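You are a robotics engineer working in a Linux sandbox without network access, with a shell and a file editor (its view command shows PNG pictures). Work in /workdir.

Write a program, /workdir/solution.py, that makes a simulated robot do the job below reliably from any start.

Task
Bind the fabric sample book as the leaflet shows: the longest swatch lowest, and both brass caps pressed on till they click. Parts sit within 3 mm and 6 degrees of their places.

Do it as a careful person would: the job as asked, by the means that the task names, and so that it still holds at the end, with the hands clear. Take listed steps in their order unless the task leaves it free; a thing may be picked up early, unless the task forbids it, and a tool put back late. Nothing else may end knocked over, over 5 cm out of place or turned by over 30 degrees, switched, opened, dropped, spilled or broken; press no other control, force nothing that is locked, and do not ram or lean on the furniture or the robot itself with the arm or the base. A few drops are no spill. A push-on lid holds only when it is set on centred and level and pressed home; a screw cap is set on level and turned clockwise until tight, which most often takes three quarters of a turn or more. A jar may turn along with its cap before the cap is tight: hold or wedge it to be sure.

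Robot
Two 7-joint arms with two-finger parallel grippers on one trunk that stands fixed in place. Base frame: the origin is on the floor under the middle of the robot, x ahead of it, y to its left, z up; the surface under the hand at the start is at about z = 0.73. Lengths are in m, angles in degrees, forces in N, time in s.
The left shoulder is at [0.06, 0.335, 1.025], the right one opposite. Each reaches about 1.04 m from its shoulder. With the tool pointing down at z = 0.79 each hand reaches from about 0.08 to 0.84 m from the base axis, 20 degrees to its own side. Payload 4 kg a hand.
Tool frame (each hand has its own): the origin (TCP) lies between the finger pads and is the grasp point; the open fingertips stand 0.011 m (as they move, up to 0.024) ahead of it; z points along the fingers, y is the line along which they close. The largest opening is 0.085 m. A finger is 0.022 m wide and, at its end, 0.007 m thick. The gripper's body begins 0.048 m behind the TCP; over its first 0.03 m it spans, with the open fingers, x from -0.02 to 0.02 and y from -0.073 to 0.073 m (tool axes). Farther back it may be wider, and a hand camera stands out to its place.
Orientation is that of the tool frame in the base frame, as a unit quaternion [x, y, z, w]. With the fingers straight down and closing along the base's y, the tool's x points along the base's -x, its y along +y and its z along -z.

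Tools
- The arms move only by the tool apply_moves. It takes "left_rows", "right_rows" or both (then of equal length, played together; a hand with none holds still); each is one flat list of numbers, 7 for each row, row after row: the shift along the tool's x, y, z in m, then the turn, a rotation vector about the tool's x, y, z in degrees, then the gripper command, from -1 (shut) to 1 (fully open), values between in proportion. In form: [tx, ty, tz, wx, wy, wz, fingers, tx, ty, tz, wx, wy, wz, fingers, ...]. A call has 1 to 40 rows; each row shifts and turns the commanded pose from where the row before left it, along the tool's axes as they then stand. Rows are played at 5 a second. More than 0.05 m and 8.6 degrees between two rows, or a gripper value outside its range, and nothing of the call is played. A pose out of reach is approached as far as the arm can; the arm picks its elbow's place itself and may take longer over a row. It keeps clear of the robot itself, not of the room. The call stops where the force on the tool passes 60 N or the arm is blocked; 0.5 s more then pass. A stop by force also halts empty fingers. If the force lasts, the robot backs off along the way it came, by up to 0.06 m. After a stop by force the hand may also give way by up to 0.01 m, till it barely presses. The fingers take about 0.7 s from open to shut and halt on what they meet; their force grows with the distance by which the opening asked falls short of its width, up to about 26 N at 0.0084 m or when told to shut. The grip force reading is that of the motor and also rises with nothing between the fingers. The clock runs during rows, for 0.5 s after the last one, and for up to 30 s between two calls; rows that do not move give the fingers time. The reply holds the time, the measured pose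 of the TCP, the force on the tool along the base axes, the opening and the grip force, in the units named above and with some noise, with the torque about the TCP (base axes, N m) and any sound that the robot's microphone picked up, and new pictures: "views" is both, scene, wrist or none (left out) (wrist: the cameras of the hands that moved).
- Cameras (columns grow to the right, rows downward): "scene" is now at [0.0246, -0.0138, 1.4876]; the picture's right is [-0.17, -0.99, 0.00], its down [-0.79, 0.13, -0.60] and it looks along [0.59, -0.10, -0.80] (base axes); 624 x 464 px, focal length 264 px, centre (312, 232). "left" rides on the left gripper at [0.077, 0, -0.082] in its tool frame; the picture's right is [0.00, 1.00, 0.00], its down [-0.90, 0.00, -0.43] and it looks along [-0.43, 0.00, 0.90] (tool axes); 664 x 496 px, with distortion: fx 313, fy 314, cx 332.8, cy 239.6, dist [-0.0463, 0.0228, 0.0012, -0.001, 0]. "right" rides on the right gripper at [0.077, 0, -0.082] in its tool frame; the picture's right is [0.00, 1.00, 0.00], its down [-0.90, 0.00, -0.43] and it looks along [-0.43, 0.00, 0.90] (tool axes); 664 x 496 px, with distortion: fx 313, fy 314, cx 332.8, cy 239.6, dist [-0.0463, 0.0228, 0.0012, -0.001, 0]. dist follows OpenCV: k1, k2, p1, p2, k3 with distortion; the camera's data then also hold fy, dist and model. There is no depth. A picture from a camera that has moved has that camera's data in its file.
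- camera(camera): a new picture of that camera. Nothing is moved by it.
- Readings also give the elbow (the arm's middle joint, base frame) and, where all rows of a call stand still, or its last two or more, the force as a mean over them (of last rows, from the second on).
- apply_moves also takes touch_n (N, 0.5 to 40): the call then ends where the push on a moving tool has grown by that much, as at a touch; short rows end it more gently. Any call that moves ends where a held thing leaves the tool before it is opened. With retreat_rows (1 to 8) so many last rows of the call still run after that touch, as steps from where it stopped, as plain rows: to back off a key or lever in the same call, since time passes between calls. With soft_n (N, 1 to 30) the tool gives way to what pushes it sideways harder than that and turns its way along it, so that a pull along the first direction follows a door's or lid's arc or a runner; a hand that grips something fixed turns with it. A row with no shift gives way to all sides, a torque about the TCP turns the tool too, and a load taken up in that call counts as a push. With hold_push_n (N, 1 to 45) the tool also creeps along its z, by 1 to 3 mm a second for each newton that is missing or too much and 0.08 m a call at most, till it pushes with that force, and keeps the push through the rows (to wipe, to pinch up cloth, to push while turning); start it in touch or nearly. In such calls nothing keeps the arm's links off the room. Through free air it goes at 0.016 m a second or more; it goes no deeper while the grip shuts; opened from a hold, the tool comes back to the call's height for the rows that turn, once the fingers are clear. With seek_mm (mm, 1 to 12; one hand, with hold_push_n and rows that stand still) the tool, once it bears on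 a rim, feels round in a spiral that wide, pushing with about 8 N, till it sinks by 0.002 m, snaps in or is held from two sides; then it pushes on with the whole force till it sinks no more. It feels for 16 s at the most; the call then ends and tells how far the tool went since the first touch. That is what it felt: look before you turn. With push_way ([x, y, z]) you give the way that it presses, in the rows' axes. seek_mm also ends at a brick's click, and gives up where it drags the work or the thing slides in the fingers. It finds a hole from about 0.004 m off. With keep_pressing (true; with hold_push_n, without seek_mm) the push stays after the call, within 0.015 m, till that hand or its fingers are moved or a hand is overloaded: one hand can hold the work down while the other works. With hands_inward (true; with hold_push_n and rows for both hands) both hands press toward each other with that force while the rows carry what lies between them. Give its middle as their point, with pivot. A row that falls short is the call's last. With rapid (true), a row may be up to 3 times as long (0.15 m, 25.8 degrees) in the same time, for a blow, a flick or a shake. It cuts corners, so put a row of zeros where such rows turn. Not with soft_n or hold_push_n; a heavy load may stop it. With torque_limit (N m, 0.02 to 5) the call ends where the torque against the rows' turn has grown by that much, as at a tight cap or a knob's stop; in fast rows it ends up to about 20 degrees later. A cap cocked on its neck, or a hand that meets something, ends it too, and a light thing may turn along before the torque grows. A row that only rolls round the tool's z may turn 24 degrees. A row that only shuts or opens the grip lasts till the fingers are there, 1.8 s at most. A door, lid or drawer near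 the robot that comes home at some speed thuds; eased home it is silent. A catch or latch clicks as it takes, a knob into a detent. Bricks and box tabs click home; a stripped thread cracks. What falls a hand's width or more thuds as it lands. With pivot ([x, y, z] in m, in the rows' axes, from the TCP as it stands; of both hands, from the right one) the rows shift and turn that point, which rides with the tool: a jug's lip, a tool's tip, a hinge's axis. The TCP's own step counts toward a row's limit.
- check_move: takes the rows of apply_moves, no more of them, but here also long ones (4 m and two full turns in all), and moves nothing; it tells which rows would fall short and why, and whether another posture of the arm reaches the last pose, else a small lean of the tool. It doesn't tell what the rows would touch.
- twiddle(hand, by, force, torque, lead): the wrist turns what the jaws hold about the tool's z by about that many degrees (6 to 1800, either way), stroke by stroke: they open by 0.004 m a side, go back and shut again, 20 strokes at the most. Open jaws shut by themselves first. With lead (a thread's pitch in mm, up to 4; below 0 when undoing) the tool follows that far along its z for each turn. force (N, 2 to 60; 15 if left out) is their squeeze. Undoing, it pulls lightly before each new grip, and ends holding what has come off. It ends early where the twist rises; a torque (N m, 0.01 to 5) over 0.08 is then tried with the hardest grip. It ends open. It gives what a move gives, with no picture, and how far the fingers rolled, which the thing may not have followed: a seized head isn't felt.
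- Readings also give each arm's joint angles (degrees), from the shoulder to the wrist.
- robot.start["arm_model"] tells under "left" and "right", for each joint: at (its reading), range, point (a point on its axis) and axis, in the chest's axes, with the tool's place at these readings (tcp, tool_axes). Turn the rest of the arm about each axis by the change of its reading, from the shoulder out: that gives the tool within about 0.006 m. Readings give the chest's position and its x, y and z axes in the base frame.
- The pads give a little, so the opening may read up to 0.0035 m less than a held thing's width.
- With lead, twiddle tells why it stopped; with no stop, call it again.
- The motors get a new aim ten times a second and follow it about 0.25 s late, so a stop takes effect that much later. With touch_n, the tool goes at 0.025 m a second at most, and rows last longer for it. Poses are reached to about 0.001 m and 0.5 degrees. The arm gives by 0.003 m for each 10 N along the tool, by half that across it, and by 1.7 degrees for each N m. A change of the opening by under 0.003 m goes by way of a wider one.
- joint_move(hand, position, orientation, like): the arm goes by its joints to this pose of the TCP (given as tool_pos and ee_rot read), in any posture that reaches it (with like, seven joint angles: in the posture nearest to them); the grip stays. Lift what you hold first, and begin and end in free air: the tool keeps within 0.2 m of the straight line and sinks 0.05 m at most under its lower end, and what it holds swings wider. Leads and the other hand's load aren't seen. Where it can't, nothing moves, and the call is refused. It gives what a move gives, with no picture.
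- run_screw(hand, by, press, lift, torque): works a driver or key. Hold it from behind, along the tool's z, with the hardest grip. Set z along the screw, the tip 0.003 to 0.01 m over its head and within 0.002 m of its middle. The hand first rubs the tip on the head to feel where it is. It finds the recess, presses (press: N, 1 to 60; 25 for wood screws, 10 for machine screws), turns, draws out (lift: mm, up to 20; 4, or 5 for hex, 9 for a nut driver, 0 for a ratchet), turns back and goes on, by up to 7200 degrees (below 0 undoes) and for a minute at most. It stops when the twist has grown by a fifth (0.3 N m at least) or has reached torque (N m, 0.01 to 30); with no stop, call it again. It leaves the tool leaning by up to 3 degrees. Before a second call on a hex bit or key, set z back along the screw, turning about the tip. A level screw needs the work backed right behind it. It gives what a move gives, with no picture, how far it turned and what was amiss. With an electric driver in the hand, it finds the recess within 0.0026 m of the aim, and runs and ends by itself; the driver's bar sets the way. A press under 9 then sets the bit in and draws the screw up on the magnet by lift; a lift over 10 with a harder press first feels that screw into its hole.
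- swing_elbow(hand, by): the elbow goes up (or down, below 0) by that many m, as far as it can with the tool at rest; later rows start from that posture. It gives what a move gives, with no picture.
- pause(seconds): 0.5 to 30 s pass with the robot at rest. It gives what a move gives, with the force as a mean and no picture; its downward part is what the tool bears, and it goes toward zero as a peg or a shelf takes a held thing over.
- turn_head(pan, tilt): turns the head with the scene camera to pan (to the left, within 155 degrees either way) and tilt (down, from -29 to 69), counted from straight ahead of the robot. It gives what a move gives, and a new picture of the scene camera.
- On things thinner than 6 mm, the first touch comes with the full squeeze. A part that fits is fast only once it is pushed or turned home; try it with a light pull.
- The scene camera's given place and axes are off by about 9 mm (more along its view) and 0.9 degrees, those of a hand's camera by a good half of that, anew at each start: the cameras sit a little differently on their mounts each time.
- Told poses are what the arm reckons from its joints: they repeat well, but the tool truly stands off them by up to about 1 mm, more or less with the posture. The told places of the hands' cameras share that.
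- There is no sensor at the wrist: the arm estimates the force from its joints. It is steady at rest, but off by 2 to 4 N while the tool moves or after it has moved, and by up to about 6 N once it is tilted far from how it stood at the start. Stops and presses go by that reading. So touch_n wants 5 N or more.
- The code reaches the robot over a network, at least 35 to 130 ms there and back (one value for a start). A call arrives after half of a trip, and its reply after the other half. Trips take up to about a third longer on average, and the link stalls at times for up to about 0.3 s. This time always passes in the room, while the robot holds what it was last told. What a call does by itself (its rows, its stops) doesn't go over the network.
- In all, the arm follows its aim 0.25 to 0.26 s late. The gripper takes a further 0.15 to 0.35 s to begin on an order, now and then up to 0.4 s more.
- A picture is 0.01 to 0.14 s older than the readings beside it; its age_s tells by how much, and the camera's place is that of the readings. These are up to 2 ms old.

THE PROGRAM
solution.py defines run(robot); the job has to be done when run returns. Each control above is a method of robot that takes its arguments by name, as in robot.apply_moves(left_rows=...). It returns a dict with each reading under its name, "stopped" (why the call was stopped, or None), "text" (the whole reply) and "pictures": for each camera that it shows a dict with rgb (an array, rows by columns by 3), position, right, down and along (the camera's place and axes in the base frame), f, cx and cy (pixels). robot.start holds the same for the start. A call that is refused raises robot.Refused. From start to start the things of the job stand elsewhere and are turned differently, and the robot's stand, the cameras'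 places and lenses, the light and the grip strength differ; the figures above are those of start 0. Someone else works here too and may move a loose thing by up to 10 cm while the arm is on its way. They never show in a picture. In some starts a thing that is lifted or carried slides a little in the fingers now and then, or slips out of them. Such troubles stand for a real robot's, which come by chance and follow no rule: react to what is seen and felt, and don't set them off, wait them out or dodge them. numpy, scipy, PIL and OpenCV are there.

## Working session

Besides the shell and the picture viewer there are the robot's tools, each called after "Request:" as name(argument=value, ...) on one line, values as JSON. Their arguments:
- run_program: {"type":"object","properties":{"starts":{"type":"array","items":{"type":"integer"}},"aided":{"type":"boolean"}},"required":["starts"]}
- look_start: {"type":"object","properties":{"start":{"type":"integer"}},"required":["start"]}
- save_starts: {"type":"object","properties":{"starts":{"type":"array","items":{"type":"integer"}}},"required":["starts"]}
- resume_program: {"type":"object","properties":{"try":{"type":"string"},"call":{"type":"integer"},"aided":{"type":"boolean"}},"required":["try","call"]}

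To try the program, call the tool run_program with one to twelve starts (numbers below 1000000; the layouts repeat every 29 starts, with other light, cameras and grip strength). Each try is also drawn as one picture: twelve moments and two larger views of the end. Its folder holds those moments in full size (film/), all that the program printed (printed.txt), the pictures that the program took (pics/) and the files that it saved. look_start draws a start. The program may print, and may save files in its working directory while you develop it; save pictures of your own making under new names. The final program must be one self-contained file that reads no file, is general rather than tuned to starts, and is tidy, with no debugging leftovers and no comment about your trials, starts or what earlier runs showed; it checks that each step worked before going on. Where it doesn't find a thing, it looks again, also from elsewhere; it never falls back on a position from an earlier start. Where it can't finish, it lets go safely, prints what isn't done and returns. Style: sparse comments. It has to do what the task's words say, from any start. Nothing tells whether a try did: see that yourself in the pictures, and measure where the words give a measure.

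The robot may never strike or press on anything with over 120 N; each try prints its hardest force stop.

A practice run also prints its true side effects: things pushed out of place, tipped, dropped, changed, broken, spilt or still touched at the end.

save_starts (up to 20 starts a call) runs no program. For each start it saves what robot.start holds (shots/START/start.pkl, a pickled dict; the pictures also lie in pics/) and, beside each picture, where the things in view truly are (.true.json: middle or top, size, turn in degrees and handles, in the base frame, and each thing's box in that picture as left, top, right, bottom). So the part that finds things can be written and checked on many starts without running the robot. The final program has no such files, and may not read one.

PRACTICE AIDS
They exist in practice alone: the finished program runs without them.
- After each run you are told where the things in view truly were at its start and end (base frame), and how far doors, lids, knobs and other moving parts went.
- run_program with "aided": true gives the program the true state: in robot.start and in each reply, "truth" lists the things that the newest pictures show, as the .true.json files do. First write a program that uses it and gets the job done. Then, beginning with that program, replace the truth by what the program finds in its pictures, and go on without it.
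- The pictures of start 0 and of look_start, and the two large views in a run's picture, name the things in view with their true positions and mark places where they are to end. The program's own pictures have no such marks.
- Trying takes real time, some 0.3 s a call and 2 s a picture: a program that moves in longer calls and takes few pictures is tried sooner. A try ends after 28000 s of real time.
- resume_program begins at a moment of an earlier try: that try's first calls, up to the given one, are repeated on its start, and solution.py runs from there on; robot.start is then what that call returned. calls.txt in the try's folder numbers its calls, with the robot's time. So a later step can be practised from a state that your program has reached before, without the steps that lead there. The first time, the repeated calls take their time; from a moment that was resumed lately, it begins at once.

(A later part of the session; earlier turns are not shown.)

Request:
run_program(starts=[0], aided=true)

```text
start 0: the program ran to its end; ended at 25 s after 23 calls; force stops 0; side effects: none; picture: runs/004_start0/film.png
truly, at the start (base frame, m): sample book back board middle [0.692, -0.048, 0.76], turned -90.0 degrees; blue twill swatch middle [0.704, -0.129, 0.744], turned -88.0 degrees; yellow tweed swatch middle [0.726, 0.125, 0.744], turned -86.0 degrees; green velvet swatch middle [0.565, -0.211, 0.744], turned -88.0 degrees; pink linen swatch middle [0.575, 0.038, 0.744], turned -86.0 degrees; grey wool swatch middle [0.562, 0.113, 0.744], turned -86.0 degrees; red canvas swatch middle [0.705, -0.205, 0.744], turned -88.0 degrees; teal corduroy swatch middle [0.542, -0.136, 0.744], turned -88.0 degrees; sample book clamp bar middle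 [0.692, 0.047, 0.746], turned -86.0 degrees; brass post cap middle [0.475, 0.095, 0.736], turned 8.0 degrees; brass post cap middle [0.514, -0.276, 0.736], turned -169.0 degrees; ribbed card rest middle [0.659, 0.082, 0.736], turned -86.0 degrees; black screw foot middle [0.715, -0.485, 0.841], turned -90.0 degrees; ribbed card rest middle [0.643, -0.17, 0.736], turned -88.0 degrees; grey leg baluster middle [0.715, -0.485, 0.796], turned -90.0 degrees; dark leg collar middle [0.715, -0.485, 0.778], turned -90.0 degrees
truly, at the end (base frame, m): sample book back board middle [0.692, -0.048, 0.76], turned -90.0 degrees; blue twill swatch middle [0.704, -0.129, 0.744], turned -88.0 degrees; yellow tweed swatch middle [0.726, 0.125, 0.744], turned -86.0 degrees; green velvet swatch middle [0.565, -0.211, 0.744], turned -88.0 degrees; pink linen swatch middle [0.575, 0.038, 0.744], turned -86.0 degrees; grey wool swatch middle [0.562, 0.113, 0.744], turned -86.0 degrees; red canvas swatch middle [0.705, -0.205, 0.744], turned -88.0 degrees; teal corduroy swatch middle [0.542, -0.136, 0.744], turned -88.0 degrees; sample book clamp bar middle [0.692, 0.047, 0.746], turned -86.0 degrees; brass post cap middle [0.514, -0.276, 0.736], turned -169.0 degrees; ribbed card rest middle [0.643, -0.17, 0.736], turned -88.0 degrees; ribbed card rest middle [0.659, 0.082, 0.736], turned -86.0 degrees; black screw foot middle [0.715, -0.485, 0.841], turned -90.0 degrees; sample book leaflet middle [0.942, -0.048, 0.863], turned -90.0 degrees; brass leg ferrule middle [0.715, -0.485, 0.826], turned -90.0 degrees; white leg bead middle [0.715, -0.485, 0.815], turned -90.0 degrees
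atch', 'centre': [0.542, -0.136, 0.744], 'size': [0.05, 0.058, 0.004], 'yaw': -88.0, 'tilt': 0, 'foot_top_z': [0.742, 0.746]}
{'name': 'sample book clamp bar', 'centre': [0.692, 0.047, 0.746], 'size': [0.058, 0.028, 0.008], 'yaw': -86.0, 'tilt': 0, 'foot_top_z': [0.742, 0.75]}
{'name': 'brass post cap', 'centre': [0.475, 0.095, 0.736], 'size': [0.015, 0.015, 0.013], 'yaw': 8.0, 'tilt': 0, 'foot_top_z': [0.73, 0.743]}
{'name': 'brass post cap', 'centre': [0.514, -0.276, 0.736], 'size': [0.015, 0.015, 0.013], 'yaw': -169.0, 'tilt': 0, 'foot_top_z': [0.73, 0.743]}
{'name': 'ribbed card rest', 'centre': [0.659, 0.082, 0.736], 'size': [0.128, 0.3, 0.012], 'yaw': -86.0, 'tilt': 0, 'foot_top_z': [0.73, 0.742]}
{'name': 'black screw foot', 'centre': [0.715, -0.485, 0.841], 'size': [0.032, 0.032, 0.018], 'yaw': -90.0, 'tilt': 0, 'foot_top_z': [0.832, 0.85]}
{'name': 'ribbed card rest', 'centre': [0.643, -0.17, 0.736], 'size': [0.128, 0.3, 0.012], 'yaw': -88.0, 'tilt': 0, 'foot_top_z': [0.73, 0.742]}
{'name': 'grey leg baluster', 'centre': [0.715, -0.485, 0.796], 'size': [0.042, 0.04, 0.026], 'yaw': -90.0, 'tilt': 0, 'foot_top_z': [0.783, 0.809]}
{'name': 'dark leg collar', 'centre': [0.715, -0.485, 0.778], 'size': [0.044, 0.042, 0.01], 'yaw': -90.0, 'tilt': 0, 'foot_top_z': [0.773, 0.783]}
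right go [ 0.45 -0.4   1.05] err [0.  0.4 0. ] 0.0 F [-1.0, -1.9, 0.8] w 0.0851 None t 1.9
left go [ 0.6  -0.02  0.93] err [0.2 0.1 0.7] 0.35 F [-2.3, -2.1, -0.8] w 0.0851 None t 4.0
taken
dict_keys(['stopped', 'text', 'taken', 'truth', 'pictures'])
left go [0.68 0.08 0.95] err [-1.2  0.3 -0.6] 0.42 F [-1.5, -1.3, -1.4] w 0.0851 None t 6.2
left go [ 0.68 -0.1   0.95] err [0.8 0.  1.2] 0.26 F [-3.0, -1.8, -1.8] w 0.0851 None t 8.7
left go [0.7  0.08 0.85] err [-1.6  0.1  0.5] 0.28 F [-1.7, -0.8, -0.7] w 0.0851 None t 10.5
left go [ 0.7  -0.1   0.85] err [ 1.6  0.1 -1.2] 0.56 F [-3.2, 0.8, -0.9] w 0.0851 None t 12.4
left go [ 0.72  -0.048  0.83 ] err [ -3.8 -10.1   3.6] 7.91 F [-1.7, -0.7, -2.1] w 0.0851 None t 15.3
left go [0.7   0.047 0.8  ] err [-1.   0.1 -0.4] 0.26 F [0.6, -0.9, -1.2] w 0.0851 None t 17.5
left go [0.58  0.038 0.8  ] err [0.2 1.1 0. ] 0.53 F [-1.8, -0.7, -0.9] w 0.0851 None t 18.9
left go [0.5   0.095 0.78 ] err [ 0.2 -0.9  0.1] 0.4 F [1.7, -0.3, 1.7] w 0.0851 None t 20.1
left go [0.44  0.095 0.78 ] err [-0.6  0.4 -0.1] 0.41 F [-0.3, 0.2, -2.4] w 0.0851 None t 23.4
left go [ 0.58  -0.048  0.79 ] err [ 0.  -0.8  0. ] 0.34 F [-2.9, 0.5, -0.5] w 0.0851 None t 25.4
```

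```bash
cd /workdir; ls -R runs/004_start0 | head -60; cat runs/004_start0/calls.txt | cut -c1-200 | head -30; cat > mont.py <<'E'
import cv2,numpy as np,sys,glob
def mont(ims,cols,out,rot=False,scale=1):
    ims=[cv2.imread(i) if isinstance(i,str) else i for i in ims]
    if rot: ims=[cv2.rotate(i,cv2.ROTATE_180) for i in ims]
    if scale!=1: ims=[cv2.resize(i,None,fx=scale,fy=scale,interpolation=cv2.INTER_CUBIC if scale>1 else cv2.INTER_AREA) for i in ims]
    h=max(i.shape[0] for i in ims);w=max(i.shape[1] for i in ims)
    ims=[cv2.copyMakeBorder(i,0,h-i.shape[0],0,w-i.shape[1],0) for i in ims]
    while len(ims)%cols: ims.append(np.zeros_like(ims[0]))
    cv2.imwrite(out,np.vstack([np.hstack(ims[i:i+cols]) for i in range(0,len(ims),cols)]))
E
python3 -c "
from mont import *
f=sorted(glob.glob('runs/004_start0/pics/*left.png'));print(f)
f=f[-11:]
mont(f[:5],3,'v/a.png',True); mont(f[5:],3,'v/b.png',True)"
```

```text
runs/004_start0:
bar.pkl
board.pkl
board2.pkl
calls.txt
cap.pkl
cap2.pkl
film
film.png
leaf0.pkl
leaf1.pkl
leaf2.pkl
leaf3.pkl
leaf4.pkl
pics
pink.pkl
printed.txt
solution.py

runs/004_start0/film:
00_0s.png
01_0s.png
02_6s.png
03_6s.png
04_12s.png
05_12s.png
06_17s.png
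07_17s.png
08_23s.png
09_23s.png
10_25s.png
11_25s.png

runs/004_start0/pics:
000_left.json
000_left.png
000_right.json
000_right.png
000_scene.json
000_scene.png
003_left.json
003_left.png
006_left.json
006_left.png
008_left.json
008_left.png
010_left.json
010_left.png
013_left.json
013_left.png
015_left.json
015_left.png
018_left.json
018_left.png
020_left.json
020_left.png
022_left.json
022_left.png
025_left.json
025_left.png
1 1.9 s apply_moves
2 4.0 s apply_moves
3 4.1 s camera
4 6.2 s apply_moves
5 6.3 s camera
6 8.7 s apply_moves
7 8.7 s camera
8 10.5 s apply_moves
9 10.6 s camera
10 12.4 s apply_moves
11 12.4 s camera
12 15.3 s apply_moves
13 15.3 s camera
14 17.5 s apply_moves
15 17.6 s camera
16 18.9 s apply_moves
17 18.9 s camera
18 20.1 s apply_moves
19 20.2 s camera
20 23.4 s apply_moves
21 23.4 s camera
22 25.4 s apply_moves
23 25.4 s camera
['runs/004_start0/pics/000_left.png', 'runs/004_start0/pics/003_left.png', 'runs/004_start0/pics/006_left.png', 'runs/004_start0/pics/008_left.png', 'runs/004_start0/pics/010_left.png', 'runs/004_start0/pics/013_left.png', 'runs/004_start0/pics/015_left.png', 'runs/004_start0/pics/018_left.png', 'runs/004_start0/pics/020_left.png', 'runs/004_start0/pics/022_left.png', 'runs/004_start0/pics/025_left.png', 'runs/004_start0/pics/027_left.png']
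```

View /workdir/v/a.png

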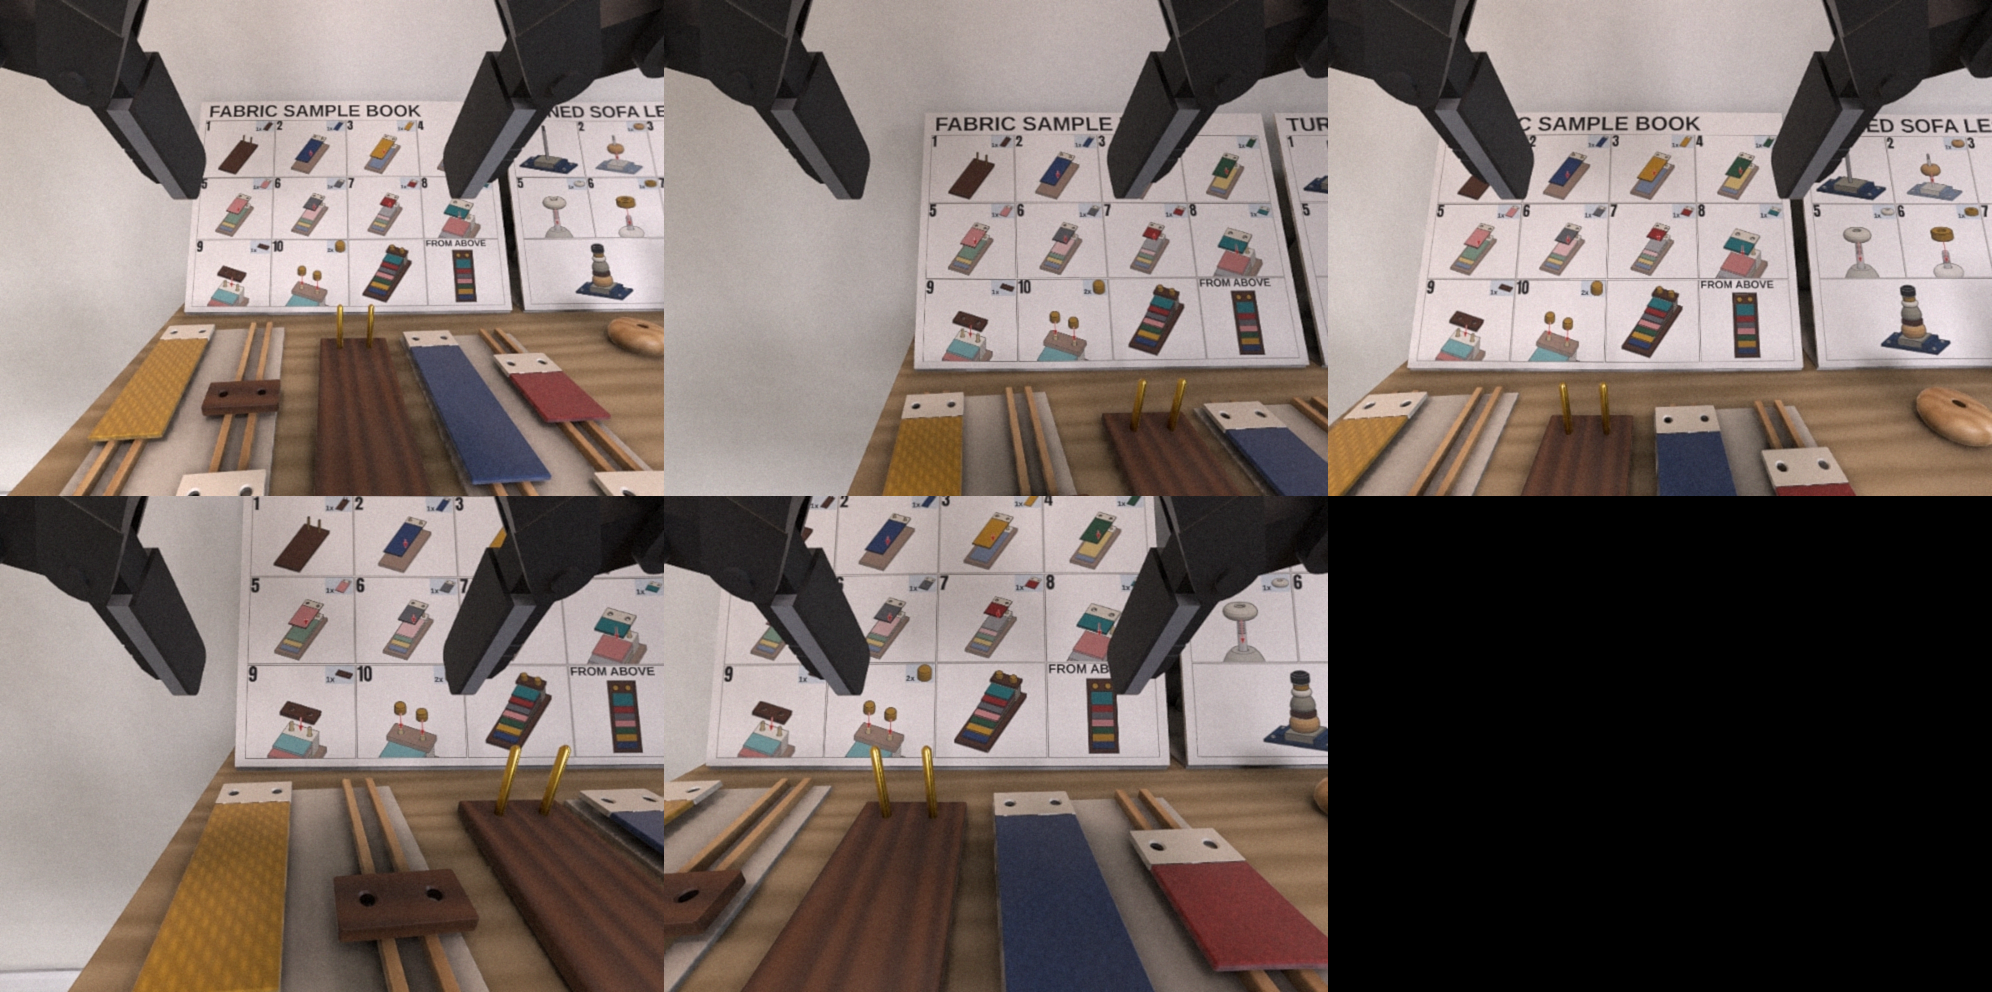

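View /workdir/v/b.png

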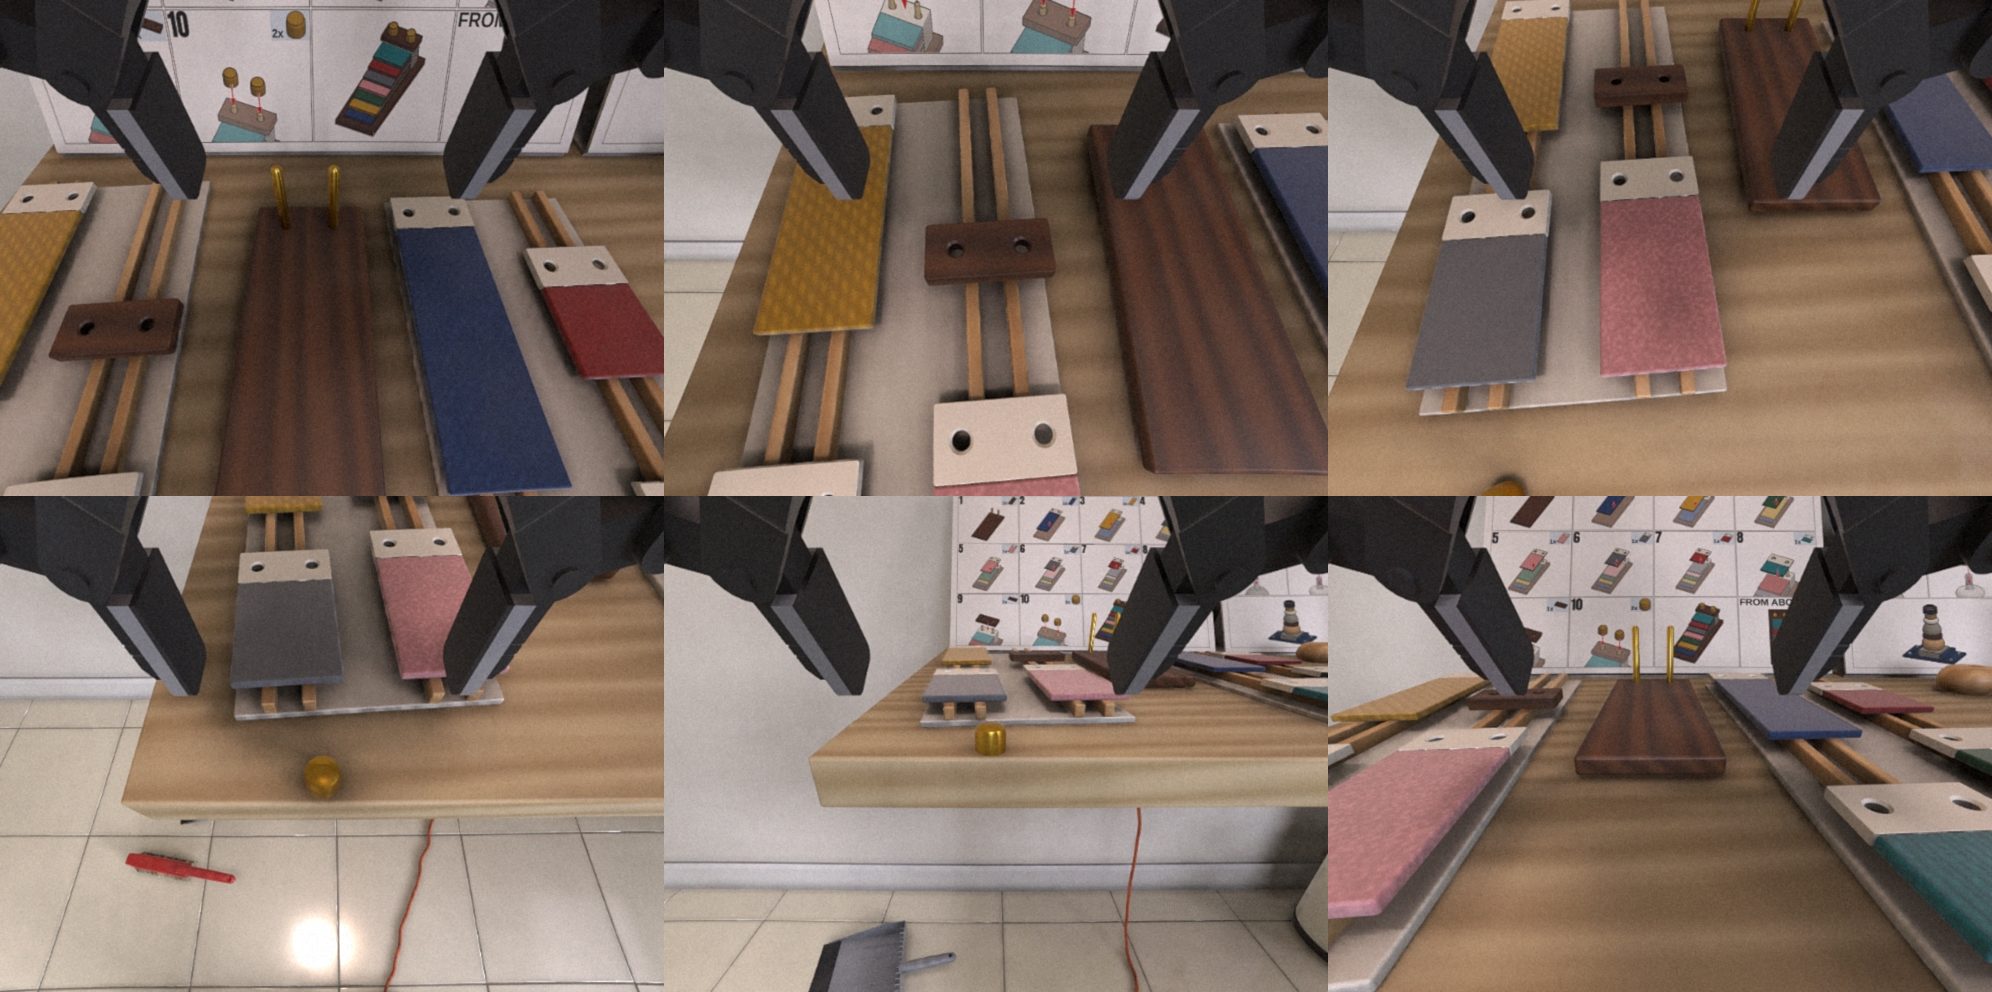

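```bash
cd /workdir; cat > lib0.py <<'E'
import numpy as np, cv2, pickle, json
from scipy.spatial.transform import Rotation as Rot
def ori(psi=0,lean=0,roll=0):
    return Rot.from_euler('ZYX',[psi,-lean,180+roll],degrees=True)
class Bot:
    def __init__(s,robot):
        s.r=robot; s.last=robot.start; s.g={h:(2*robot.start[h+'_gripper_width']/0.085-1) for h in('left','right')}
        s.g={h:float(np.clip(v,-1,1)) for h,v in s.g.items()}
        s.n=0
    def pose(s,h):
        return np.array(s.last[h+'_tool_pos']),Rot.from_quat(s.last[h+'_ee_rot'])
    def go(s,h,p=None,R=None,w=None,step=0.04,hold=0,say=True,**kw):
        p0,R0=s.pose(h)
        if R is None:R=R0
        if p is None:p=p0
        if w is not None:s.g[h]=float(np.clip(2*w/0.085-1,-1,1))
        p=np.array(p,float)
        rv=(R0.inv()*R).as_rotvec()
        n=int(max(1,np.ceil(np.linalg.norm(p-p0)/step),np.ceil(np.degrees(np.linalg.norm(rv))/8)))
        rows=[];Rc=R0
        for i in range(n):
            d=Rc.inv().apply((p-p0)/n)
            rows+=list(d)+list(np.degrees(rv/n))+[s.g[h]]
            Rc=Rc*Rot.from_rotvec(rv/n)
        rows+=[0,0,0,0,0,0,s.g[h]]*hold
        s.last=s.r.apply_moves(**{h+'_rows':[float(x) for x in rows]},**kw)
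        q,Q=s.pose(h)
        if say: print(h,'go',np.round(p,4),'err',np.round((q-p)*1000,1),np.round(np.degrees((Q*R.inv()).as_rotvec()),2),'F',s.last[h+'_force'],'w',s.last[h+'_gripper_width'],s.last[h+'_finger_force'],s.last['stopped'],'t',s.last['clock'],s.last[h+'_joint angles'])
        return s.last
    def still(s,h,n=1,w=None,**kw):
        if w is not None:s.g[h]=float(np.clip(2*w/0.085-1,-1,1))
        s.last=s.r.apply_moves(**{h+'_rows':[0,0,0,0,0,0,s.g[h]]*n},**kw)
        print(h,'still',s.last[h+'_tool_pos'],s.last[h+'_ee_rot'],'F',s.last[h+'_force'],'w',s.last[h+'_gripper_width'],s.last[h+'_finger_force'],s.last['stopped'])
    def snap(s,h,name):
        o=s.r.camera(camera=h)
        o['tool']=(s.last[h+'_tool_pos'],s.last[h+'_ee_rot']); o['width']=s.last[h+'_gripper_width']
        pickle.dump(o,open(f'{name}.pkl','wb'))
        return o
E
cat > body.py <<'E'
def run(robot):
    b=Bot(robot)
    b.go('left',[0.40,0.42,1.0])
    h='right'
    b.go(h,[0.5,-0.2,0.98],ori(90,0))
    b.go(h,[0.55,-0.15,0.93],ori(0,20)); b.still(h); b.still(h); b.snap(h,'o0')
    print(robot.check_move(right_rows=[0.4,0,0,0,0,0,1]))
    k=1
    for p,psi,lean in [([0.58,-0.17,0.85],0,20),([0.62,-0.17,0.80],0,20),([0.60,-0.13,0.82],50,10),([0.60,-0.22,0.82],-50,10),([0.58,-0.17,0.82],0,0),([0.60,-0.17,0.84],0,35),([0.60,-0.10,0.84],90,0),([0.60,-0.25,0.84],0,0),([0.60,-0.25,0.84],-90,0),([0.72,-0.048,0.82],0,20),([0.70,-0.048,0.80],0,20),([0.74,-0.048,0.81],0,20),([0.72,-0.08,0.82],30,20),([0.67,0.047,0.79],0,25),([0.55,0.04,0.79],0,20),([0.49,-0.276,0.77],0,20)]:
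        b.go(h,p,ori(psi,lean)); b.still(h,2); b.go(h,p,ori(psi,lean),hold=1); b.go(h,p,ori(psi,lean),hold=1); b.snap(h,f'o{k}'); k+=1
    print(b.last['text'])
E
cat lib0.py body.py > solution.py
```

```text
(no output)
```

Request:
run_program(starts=[0], aided=true)

```text
start 0: the program ran to its end; ended at 92 s after 87 calls; force stops 0; side effects: none; picture: runs/005_start0/film.png
truly, at the start (base frame, m): sample book back board middle [0.692, -0.048, 0.76], turned -90.0 degrees; blue twill swatch middle [0.704, -0.129, 0.744], turned -88.0 degrees; yellow tweed swatch middle [0.726, 0.125, 0.744], turned -86.0 degrees; green velvet swatch middle [0.565, -0.211, 0.744], turned -88.0 degrees; pink linen swatch middle [0.575, 0.038, 0.744], turned -86.0 degrees; grey wool swatch middle [0.562, 0.113, 0.744], turned -86.0 degrees; red canvas swatch middle [0.705, -0.205, 0.744], turned -88.0 degrees; teal corduroy swatch middle [0.542, -0.136, 0.744], turned -88.0 degrees; sample book clamp bar middle [0.692, 0.047, 0.746], turned -86.0 degrees; brass post cap middle [0.475, 0.095, 0.736], turned 8.0 degrees; brass post cap middle [0.514, -0.276, 0.736], turned -169.0 degrees; ribbed card rest middle [0.659, 0.082, 0.736], turned -86.0 degrees; black screw foot middle [0.715, -0.485, 0.841], turned -90.0 degrees; ribbed card rest middle [0.643, -0.17, 0.736], turned -88.0 degrees; grey leg baluster middle [0.715, -0.485, 0.796], turned -90.0 degrees; dark leg collar middle [0.715, -0.485, 0.778], turned -90.0 degrees
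truly, at the end (base frame, m): sample book back board middle [0.692, -0.048, 0.76], turned -90.0 degrees; blue twill swatch middle [0.704, -0.129, 0.744], turned -88.0 degrees; yellow tweed swatch middle [0.726, 0.125, 0.744], turned -86.0 degrees; green velvet swatch middle [0.565, -0.211, 0.744], turned -88.0 degrees; pink linen swatch middle [0.575, 0.038, 0.744], turned -86.0 degrees; grey wool swatch middle [0.562, 0.113, 0.744], turned -86.0 degrees; red canvas swatch middle [0.705, -0.205, 0.744], turned -88.0 degrees; teal corduroy swatch middle [0.542, -0.136, 0.744], turned -88.0 degrees; sample book clamp bar middle [0.692, 0.047, 0.746], turned -86.0 degrees; brass post cap middle [0.475, 0.095, 0.736], turned 8.0 degrees; brass post cap middle [0.514, -0.276, 0.736], turned -169.0 degrees; ribbed card rest middle [0.643, -0.17, 0.736], turned -88.0 degrees; new beech bobbin middle [0.775, -0.355, 0.742], turned -90.0 degrees; ribbed card rest middle [0.659, 0.082, 0.736], turned -86.0 degrees; red scrap tray middle [0.765, -0.625, 0.744], turned -90.0 degrees
 0.2 -1.1 -0.8] [-0.22 -0.07 -0.05] F [0.1, -1.4, 1.2] w 0.0851 0.2 None t 77.5 [39.9, 57.2, 3.7, 68.4, 21.1, 36.5, -53.4]
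right still [0.6693, 0.0473, 0.7897] [0.976, 0.0, 0.217, 0.002] F [-0.8, -1.6, 0.9] w 0.0851 0.0 None
right go [0.67  0.047 0.79 ] err [ 0.9  0.1 -0.6] [ 0.14  0.29 -0.09] F [-0.6, -0.3, 0.9] w 0.0851 0.1 None t 79.4 [39.3, 57.3, 3.1, 68.0, 20.7, 36.7, -52.9]
right go [0.67  0.047 0.79 ] err [-0.2 -0.3  0.6] [ 0.22 -0.29  0.05] F [-0.7, -0.2, 0.3] w 0.0851 0.2 None t 80.4 [39.8, 56.9, 3.7, 68.9, 21.1, 35.9, -53.5]
right go [0.55 0.04 0.79] err [ 0.8 -0.5 -0.1] [-0.23 -0.04 -0.04] F [-1.8, -0.8, 0.8] w 0.0851 0.1 None t 82.4 [46.6, 48.2, 4.8, 87.4, 19.9, 31.6, -59.6]
right still [0.5496, 0.0399, 0.7897] [0.985, 0.0, 0.174, 0.002] F [-1.3, -1.2, 0.2] w 0.0851 0.0 None
right go [0.55 0.04 0.79] err [-0.2 -0.1 -0.3] [-0.23 -0.04 -0.04] F [-1.4, -1.2, 0.2] w 0.0851 0.0 None t 85.1 [46.7, 48.1, 4.8, 87.5, 19.9, 31.5, -59.8]
right go [0.55 0.04 0.79] err [0.6 0.1 0.6] [ 0.47  0.42 -0.03] F [-1.1, -0.4, 0.1] w 0.0851 0.0 None t 86.1 [45.8, 48.0, 4.1, 87.4, 19.5, 31.4, -59.1]
right go [ 0.49  -0.276  0.77 ] err [ 0.7 -0.2  0.2] [-0.04 -0.15  0.23] F [0.3, 0.1, 0.9] w 0.0851 0.0 None t 88.6 [17.1, 36.2, 10.8, 129.3, 32.4, -6.0, -42.1]
right still [0.491, -0.2755, 0.7698] [0.985, 0.002, 0.175, 0.001] F [0.6, 0.3, 1.0] w 0.0851 0.1 None
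right go [ 0.49  -0.276  0.77 ] err [-0.3 -0.4  0.9] [-0.15 -0.15  0.21] F [0.4, 0.1, 0.4] w 0.0851 0.0 None t 90.5 [17.3, 36.1, 10.9, 129.4, 32.3, -5.8, -42.1]
right go [ 0.49  -0.276  0.77 ] err [ 0.   0.7 -0.5] [-0.05 -0.04 -0.36] F [0.3, -1.0, 0.8] w 0.0851 0.1 None t 91.6 [18.0, 36.4, 11.4, 129.4, 31.8, -5.9, -42.4]
clock: 91.6
left_tool_pos: [0.4, 0.4201, 1.0008]
left_ee_rot: [-0.001, 1.0, 0.0, 0.0]
left_force: [-0.2, -1.0, -0.1]
left_ft_torque: [0.2, -0.03, 0.07]
left_gripper_width: 0.0851
left_finger_force: 0.1
left_joint angles: [-63.8, 18.7, -62.9, 104.0, 17.9, 68.2, 175.3]
left_elbow: [0.109, 0.4501, 1.4251]
right_tool_pos: [0.49, -0.2753, 0.7695]
right_ee_rot: [0.985, -0.003, 0.174, 0.001]
right_force: [0.3, -1.0, 0.8]
right_ft_torque: [0.13, -0.12, -0.06]
right_gripper_width: 0.0851
right_finger_force: 0.1
right_joint angles: [18.0, 36.4, 11.4, 129.4, 31.8, -5.9, -42.4]
right_elbow: [0.3002, -0.2581, 1.3631]
right joints allow a turn about the tool's z of: [250.0, -270.0]
chest position: [-0.0001, 0.0, 1.0248]
chest axes: [[1.0, 0.0, 0.0], [0.0, 1.0, 0.0], [0.0, 0.0, 1.0]]
head pan, tilt: [-9.7, 53.1]
```

```bash
cd /workdir; head -32 runs/005_start0/printed.txt | cut -c1-330; python3 -c "
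from mont import *
import pickle
ims=[pickle.load(open(f'runs/005_start0/o{k}.pkl','rb'))['pictures']['right']['rgb'][:,:,::-1].copy() for k in [0,2,3,10,11,12,14,15,16]]
mont(ims,3,'v/a.png')"
```

```text
left go [0.4  0.42 1.  ] err [0.  0.6 0.5] [-0.11 -0.11  0.  ] F [-1.6, -0.8, -1.0] w 0.0851 0.1 None t 2.4 [-64.2, 18.7, -63.1, 104.2, 17.8, 68.0, 175.5]
right go [ 0.5  -0.2   0.98] err [ 0.2  0.3 -0.4] [-0.   -0.16  0.  ] F [-1.2, -0.4, 1.2] w 0.0851 0.1 None t 5.3 [-13.8, 31.4, -48.2, 88.0, 24.3, 71.3, 52.0]
right go [ 0.55 -0.15  0.93] err [-0.3  0.4 -0.3] [ 0.   -0.04  0.  ] F [-0.6, -0.4, 2.0] w 0.0851 0.0 None t 8.4 [13.5, 25.3, -16.1, 102.1, 26.0, 38.2, -45.4]
right still [0.5494, -0.1502, 0.9303] [0.985, 0.001, 0.175, 0.0] F [-0.7, -0.5, 1.5] w 0.0851 0.0 None
right still [0.5494, -0.1502, 0.9303] [0.985, 0.002, 0.175, 0.0] F [-0.5, -0.6, 1.3] w 0.0851 0.1 None
{'stopped': None, 'text': 'right hand would fall short: row 1 (row 1: joint 4 at its end (1 is at the shoulder); short by 0.116 m and 0.0 degrees; no clear posture reaches the last pose from here)', 'right hand would fall short': 'row 1 (row 1: joint 4 at its end (1 is at the shoulder); short by 0.116 m and 0.0 degrees; no clear
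right go [ 0.58 -0.17  0.85] err [ 0.2  1.  -0.5] [ 0.06  0.19 -0.34] F [-0.3, -0.3, 1.0] w 0.0851 0.0 None t 11.3 [13.9, 34.6, -10.6, 103.7, 30.6, 26.8, -47.6]
right still [0.58, -0.1691, 0.8497] [0.985, -0.003, 0.173, 0.001] F [-0.4, -0.4, 1.1] w 0.0851 0.0 None
right go [ 0.58 -0.17  0.85] err [-0.2 -0.5  0.1] [-0.13  0.08  0.09] F [-1.1, 0.0, 0.5] w 0.0851 0.0 None t 13.3 [13.6, 34.5, -10.7, 103.9, 30.8, 26.5, -47.1]
right go [ 0.58 -0.17  0.85] err [-0.2 -0.5  0. ] [-0.13  0.08  0.09] F [-1.0, -0.2, 0.4] w 0.0851 0.0 None t 14.2 [13.6, 34.5, -10.7, 103.9, 30.8, 26.5, -47.1]
right go [ 0.62 -0.17  0.8 ] err [ 1.4  0.3 -0.3] [0.43 0.08 0.19] F [-0.4, 0.3, 1.7] w 0.0851 0.0 None t 15.3 [12.6, 43.2, -9.9, 98.1, 33.5, 23.3, -47.8]
right still [0.6204, -0.1697, 0.7996] [0.985, 0.001, 0.174, -0.004] F [-0.5, 0.1, 1.3] w 0.0851 0.0 None
right go [ 0.62 -0.17  0.8 ] err [0.5 0.3 0.7] [-0.05  0.08 -0.36] F [-1.6, -0.3, 1.1] w 0.0851 0.0 None t 17.3 [13.4, 43.1, -9.2, 98.0, 33.5, 23.8, -48.5]
right go [ 0.62 -0.17  0.8 ] err [-0.4  0.5 -0.4] [-0.15  0.08  0.21] F [-1.5, -0.7, 1.2] w 0.0851 0.1 None t 18.3 [13.3, 43.1, -9.3, 98.3, 33.7, 23.5, -48.2]
right go [ 0.6  -0.13  0.82] err [-0.2 -1.  -0.2] [-0.09 -0.05  0.14] F [0.6, 0.4, 1.0] w 0.0851 0.1 None t 20.3 [-4.3, 50.5, -38.9, 86.0, 34.3, 46.4, 6.5]
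right still [0.6, -0.1309, 0.8206] [0.903, 0.421, 0.08, -0.036] F [0.7, 0.0, 1.0] w 0.0851 0.2 None
right go [ 0.6  -0.13  0.82] err [ 0.3  0.1 -0.6] [-0.04 -0.14 -0.02] F [0.8, 0.2, 0.8] w 0.0851 0.1 None t 22.3 [-4.1, 50.5, -38.7, 85.9, 34.3, 46.3, 6.3]
right go [ 0.6  -0.13  0.82] err [0.1 0.3 0.8] [-0.04 -0.14 -0.02] F [0.5, 0.0, 0.4] w 0.0851 0.0 None t 23.3 [-4.1, 50.4, -38.8, 85.8, 34.2, 46.4, 6.3]
right go [ 0.6  -0.22  0.82] err [-0.1 -0.1 -0.7] [ 0.44  0.41 -0.25] F [-0.2, 0.2, 0.9] w 0.0851 0.0 None t 26.5 [13.0, 43.9, -5.3, 86.8, 17.0, 47.0, -78.3]
right still [0.5997, -0.2202, 0.8189] [0.903, -0.421, 0.074, 0.035] F [-0.3, 0.1, 1.0] w 0.0851 0.1 None
right go [ 0.6  -0.22  0.82] err [0.6 0.6 0.1] [-0.22  0.1  -0.01] F [-0.6, 0.3, 0.8] w 0.0851 0.1 None t 28.5 [13.8, 43.9, -4.8, 86.8, 17.5, 47.0, -78.9]
right go [ 0.6  -0.22  0.82] err [-0.7 -0.5  0.6] [ 0.04 -0.14  0.02] F [-0.7, -1.7, 0.2] w 0.0851 0.0 None t 29.4 [13.6, 43.4, -4.8, 87.7, 17.5, 46.1, -78.9]
right go [ 0.58 -0.17  0.82] err [ 0.5 -0.9 -0.1] [-0.23 -0.11  0.34] F [-0.8, -0.7, 0.5] w 0.0851 0.1 None t 31.5 [3.2, 47.7, -24.7, 82.6, 22.5, 54.5, -33.7]
right still [0.5805, -0.1706, 0.8198] [1.0, 0.001, 0.001, 0.001] F [-0.7, -0.8, 0.4] w 0.0851 0.0 None
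right go [ 0.58 -0.17  0.82] err [-0.3  0.4 -0.1] [-0.11 -0.11  0.11] F [-1.0, -0.8, 0.4] w 0.0851 0.0 None t 33.5 [3.4, 47.7, -24.6, 82.7, 22.4, 54.4, -34.0]
right go [ 0.58 -0.17  0.82] err [-0.3  0.3 -0.1] [-0.11 -0.11  0.11] F [-0.8, -0.8, 0.6] w 0.0851 0.1 None t 34.5 [3.4, 47.7, -24.6, 82.7, 22.4, 54.4, -33.9]
right go [ 0.6  -0.17  0.84] err [ 0.3 -0.2  0.1] [ 0.68  0.2  -0.26] F [0.2, -0.5, 1.5] w 0.0851 0.0 None t 36.4 [42.7, 37.2, 27.7, 116.2, 45.1, -4.0, -71.2]
right still [0.6005, -0.1702, 0.8397] [0.954, -0.003, 0.299, -0.003] F [0.4, -0.2, 2.0] w 0.0851 0.2 None
right go [ 0.6  -0.17  0.84] err [ 0.5  0.  -0.3] [ 0.07  0.2  -0.22] F [0.8, 0.5, 1.8] w 0.0851 0.0 None t 38.4 [43.2, 37.4, 27.9, 115.9, 45.0, -3.2, -71.1]
right go [ 0.6  -0.17  0.84] err [-0.6  0.1  0.5] [-0.07 -0.17  0.22] F [0.6, 0.1, 1.6] w 0.0851 0.0 None t 39.4 [44.6, 37.6, 29.7, 116.7, 44.8, -4.7, -70.8]
right go [ 0.6  -0.1   0.84] err [-0.2 -1.1 -0.6] [-0.08 -0.08 -0.16] F [-0.2, -0.8, 2.3] w 0.0851 0.0 None t 42.6 [0.4, 58.4, -50.7, 70.4, 44.5, 70.6, 38.9]
right still [0.5999, -0.1011, 0.8395] [0.708, 0.706, 0.001, 0.001] F [0.2, -0.2, 2.0] w 0.0851 0.0 None
```

View /workdir/v/a.png

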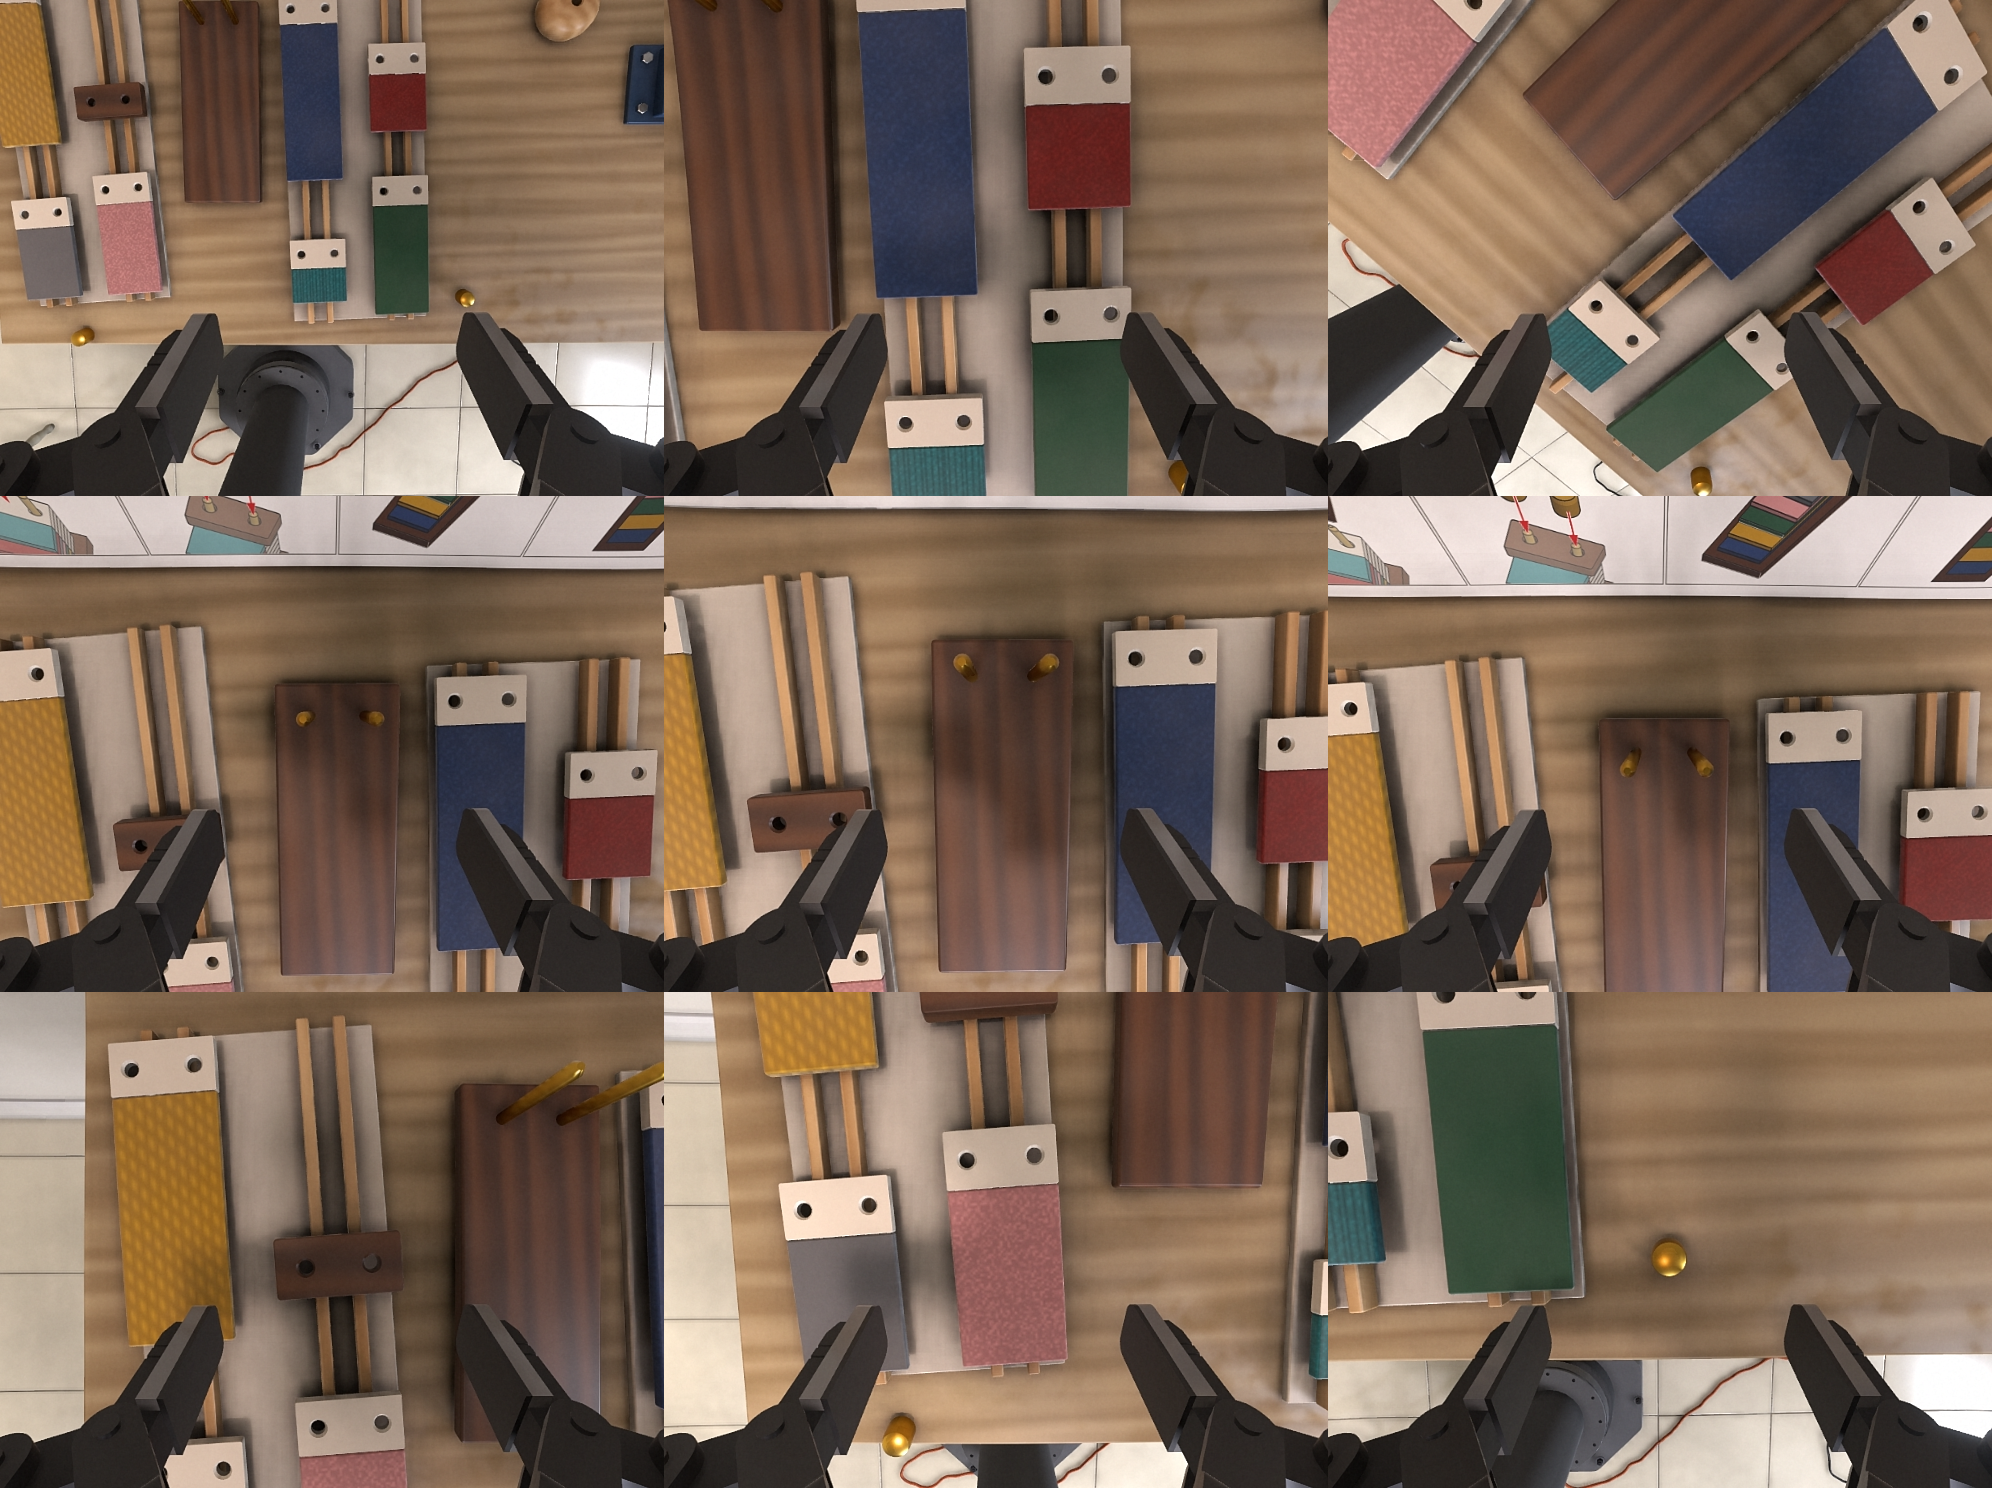

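```bash
cd /workdir; python3 -c "
from mont import *
import pickle
def L(r,k,h): return pickle.load(open(f'runs/{r}/{k}.pkl','rb'))['pictures'][h]['rgb'][:,:,::-1].copy()
def c(im,x,y,s=60): return cv2.resize(im[y-s:y+s,x-s:x+s],(480,480),interpolation=cv2.INTER_CUBIC)
R=lambda k:L('005_start0',k,'right')
Q=lambda k:cv2.rotate(L('004_start0',k,'left'),cv2.ROTATE_180)
ims=[c(R('o2'),415,80),c(R('o14'),340,270,70),c(R('o11'),340,170,70),c(R('o14'),560,100,70),c(R('o16'),341,266,30),c(Q('cap2'),326,243,30),c(Q('leaf4'),240,285,50),c(Q('bar'),340,435)]
mont(ims,4,'v/a.png')"
```

```text
(no output)
```

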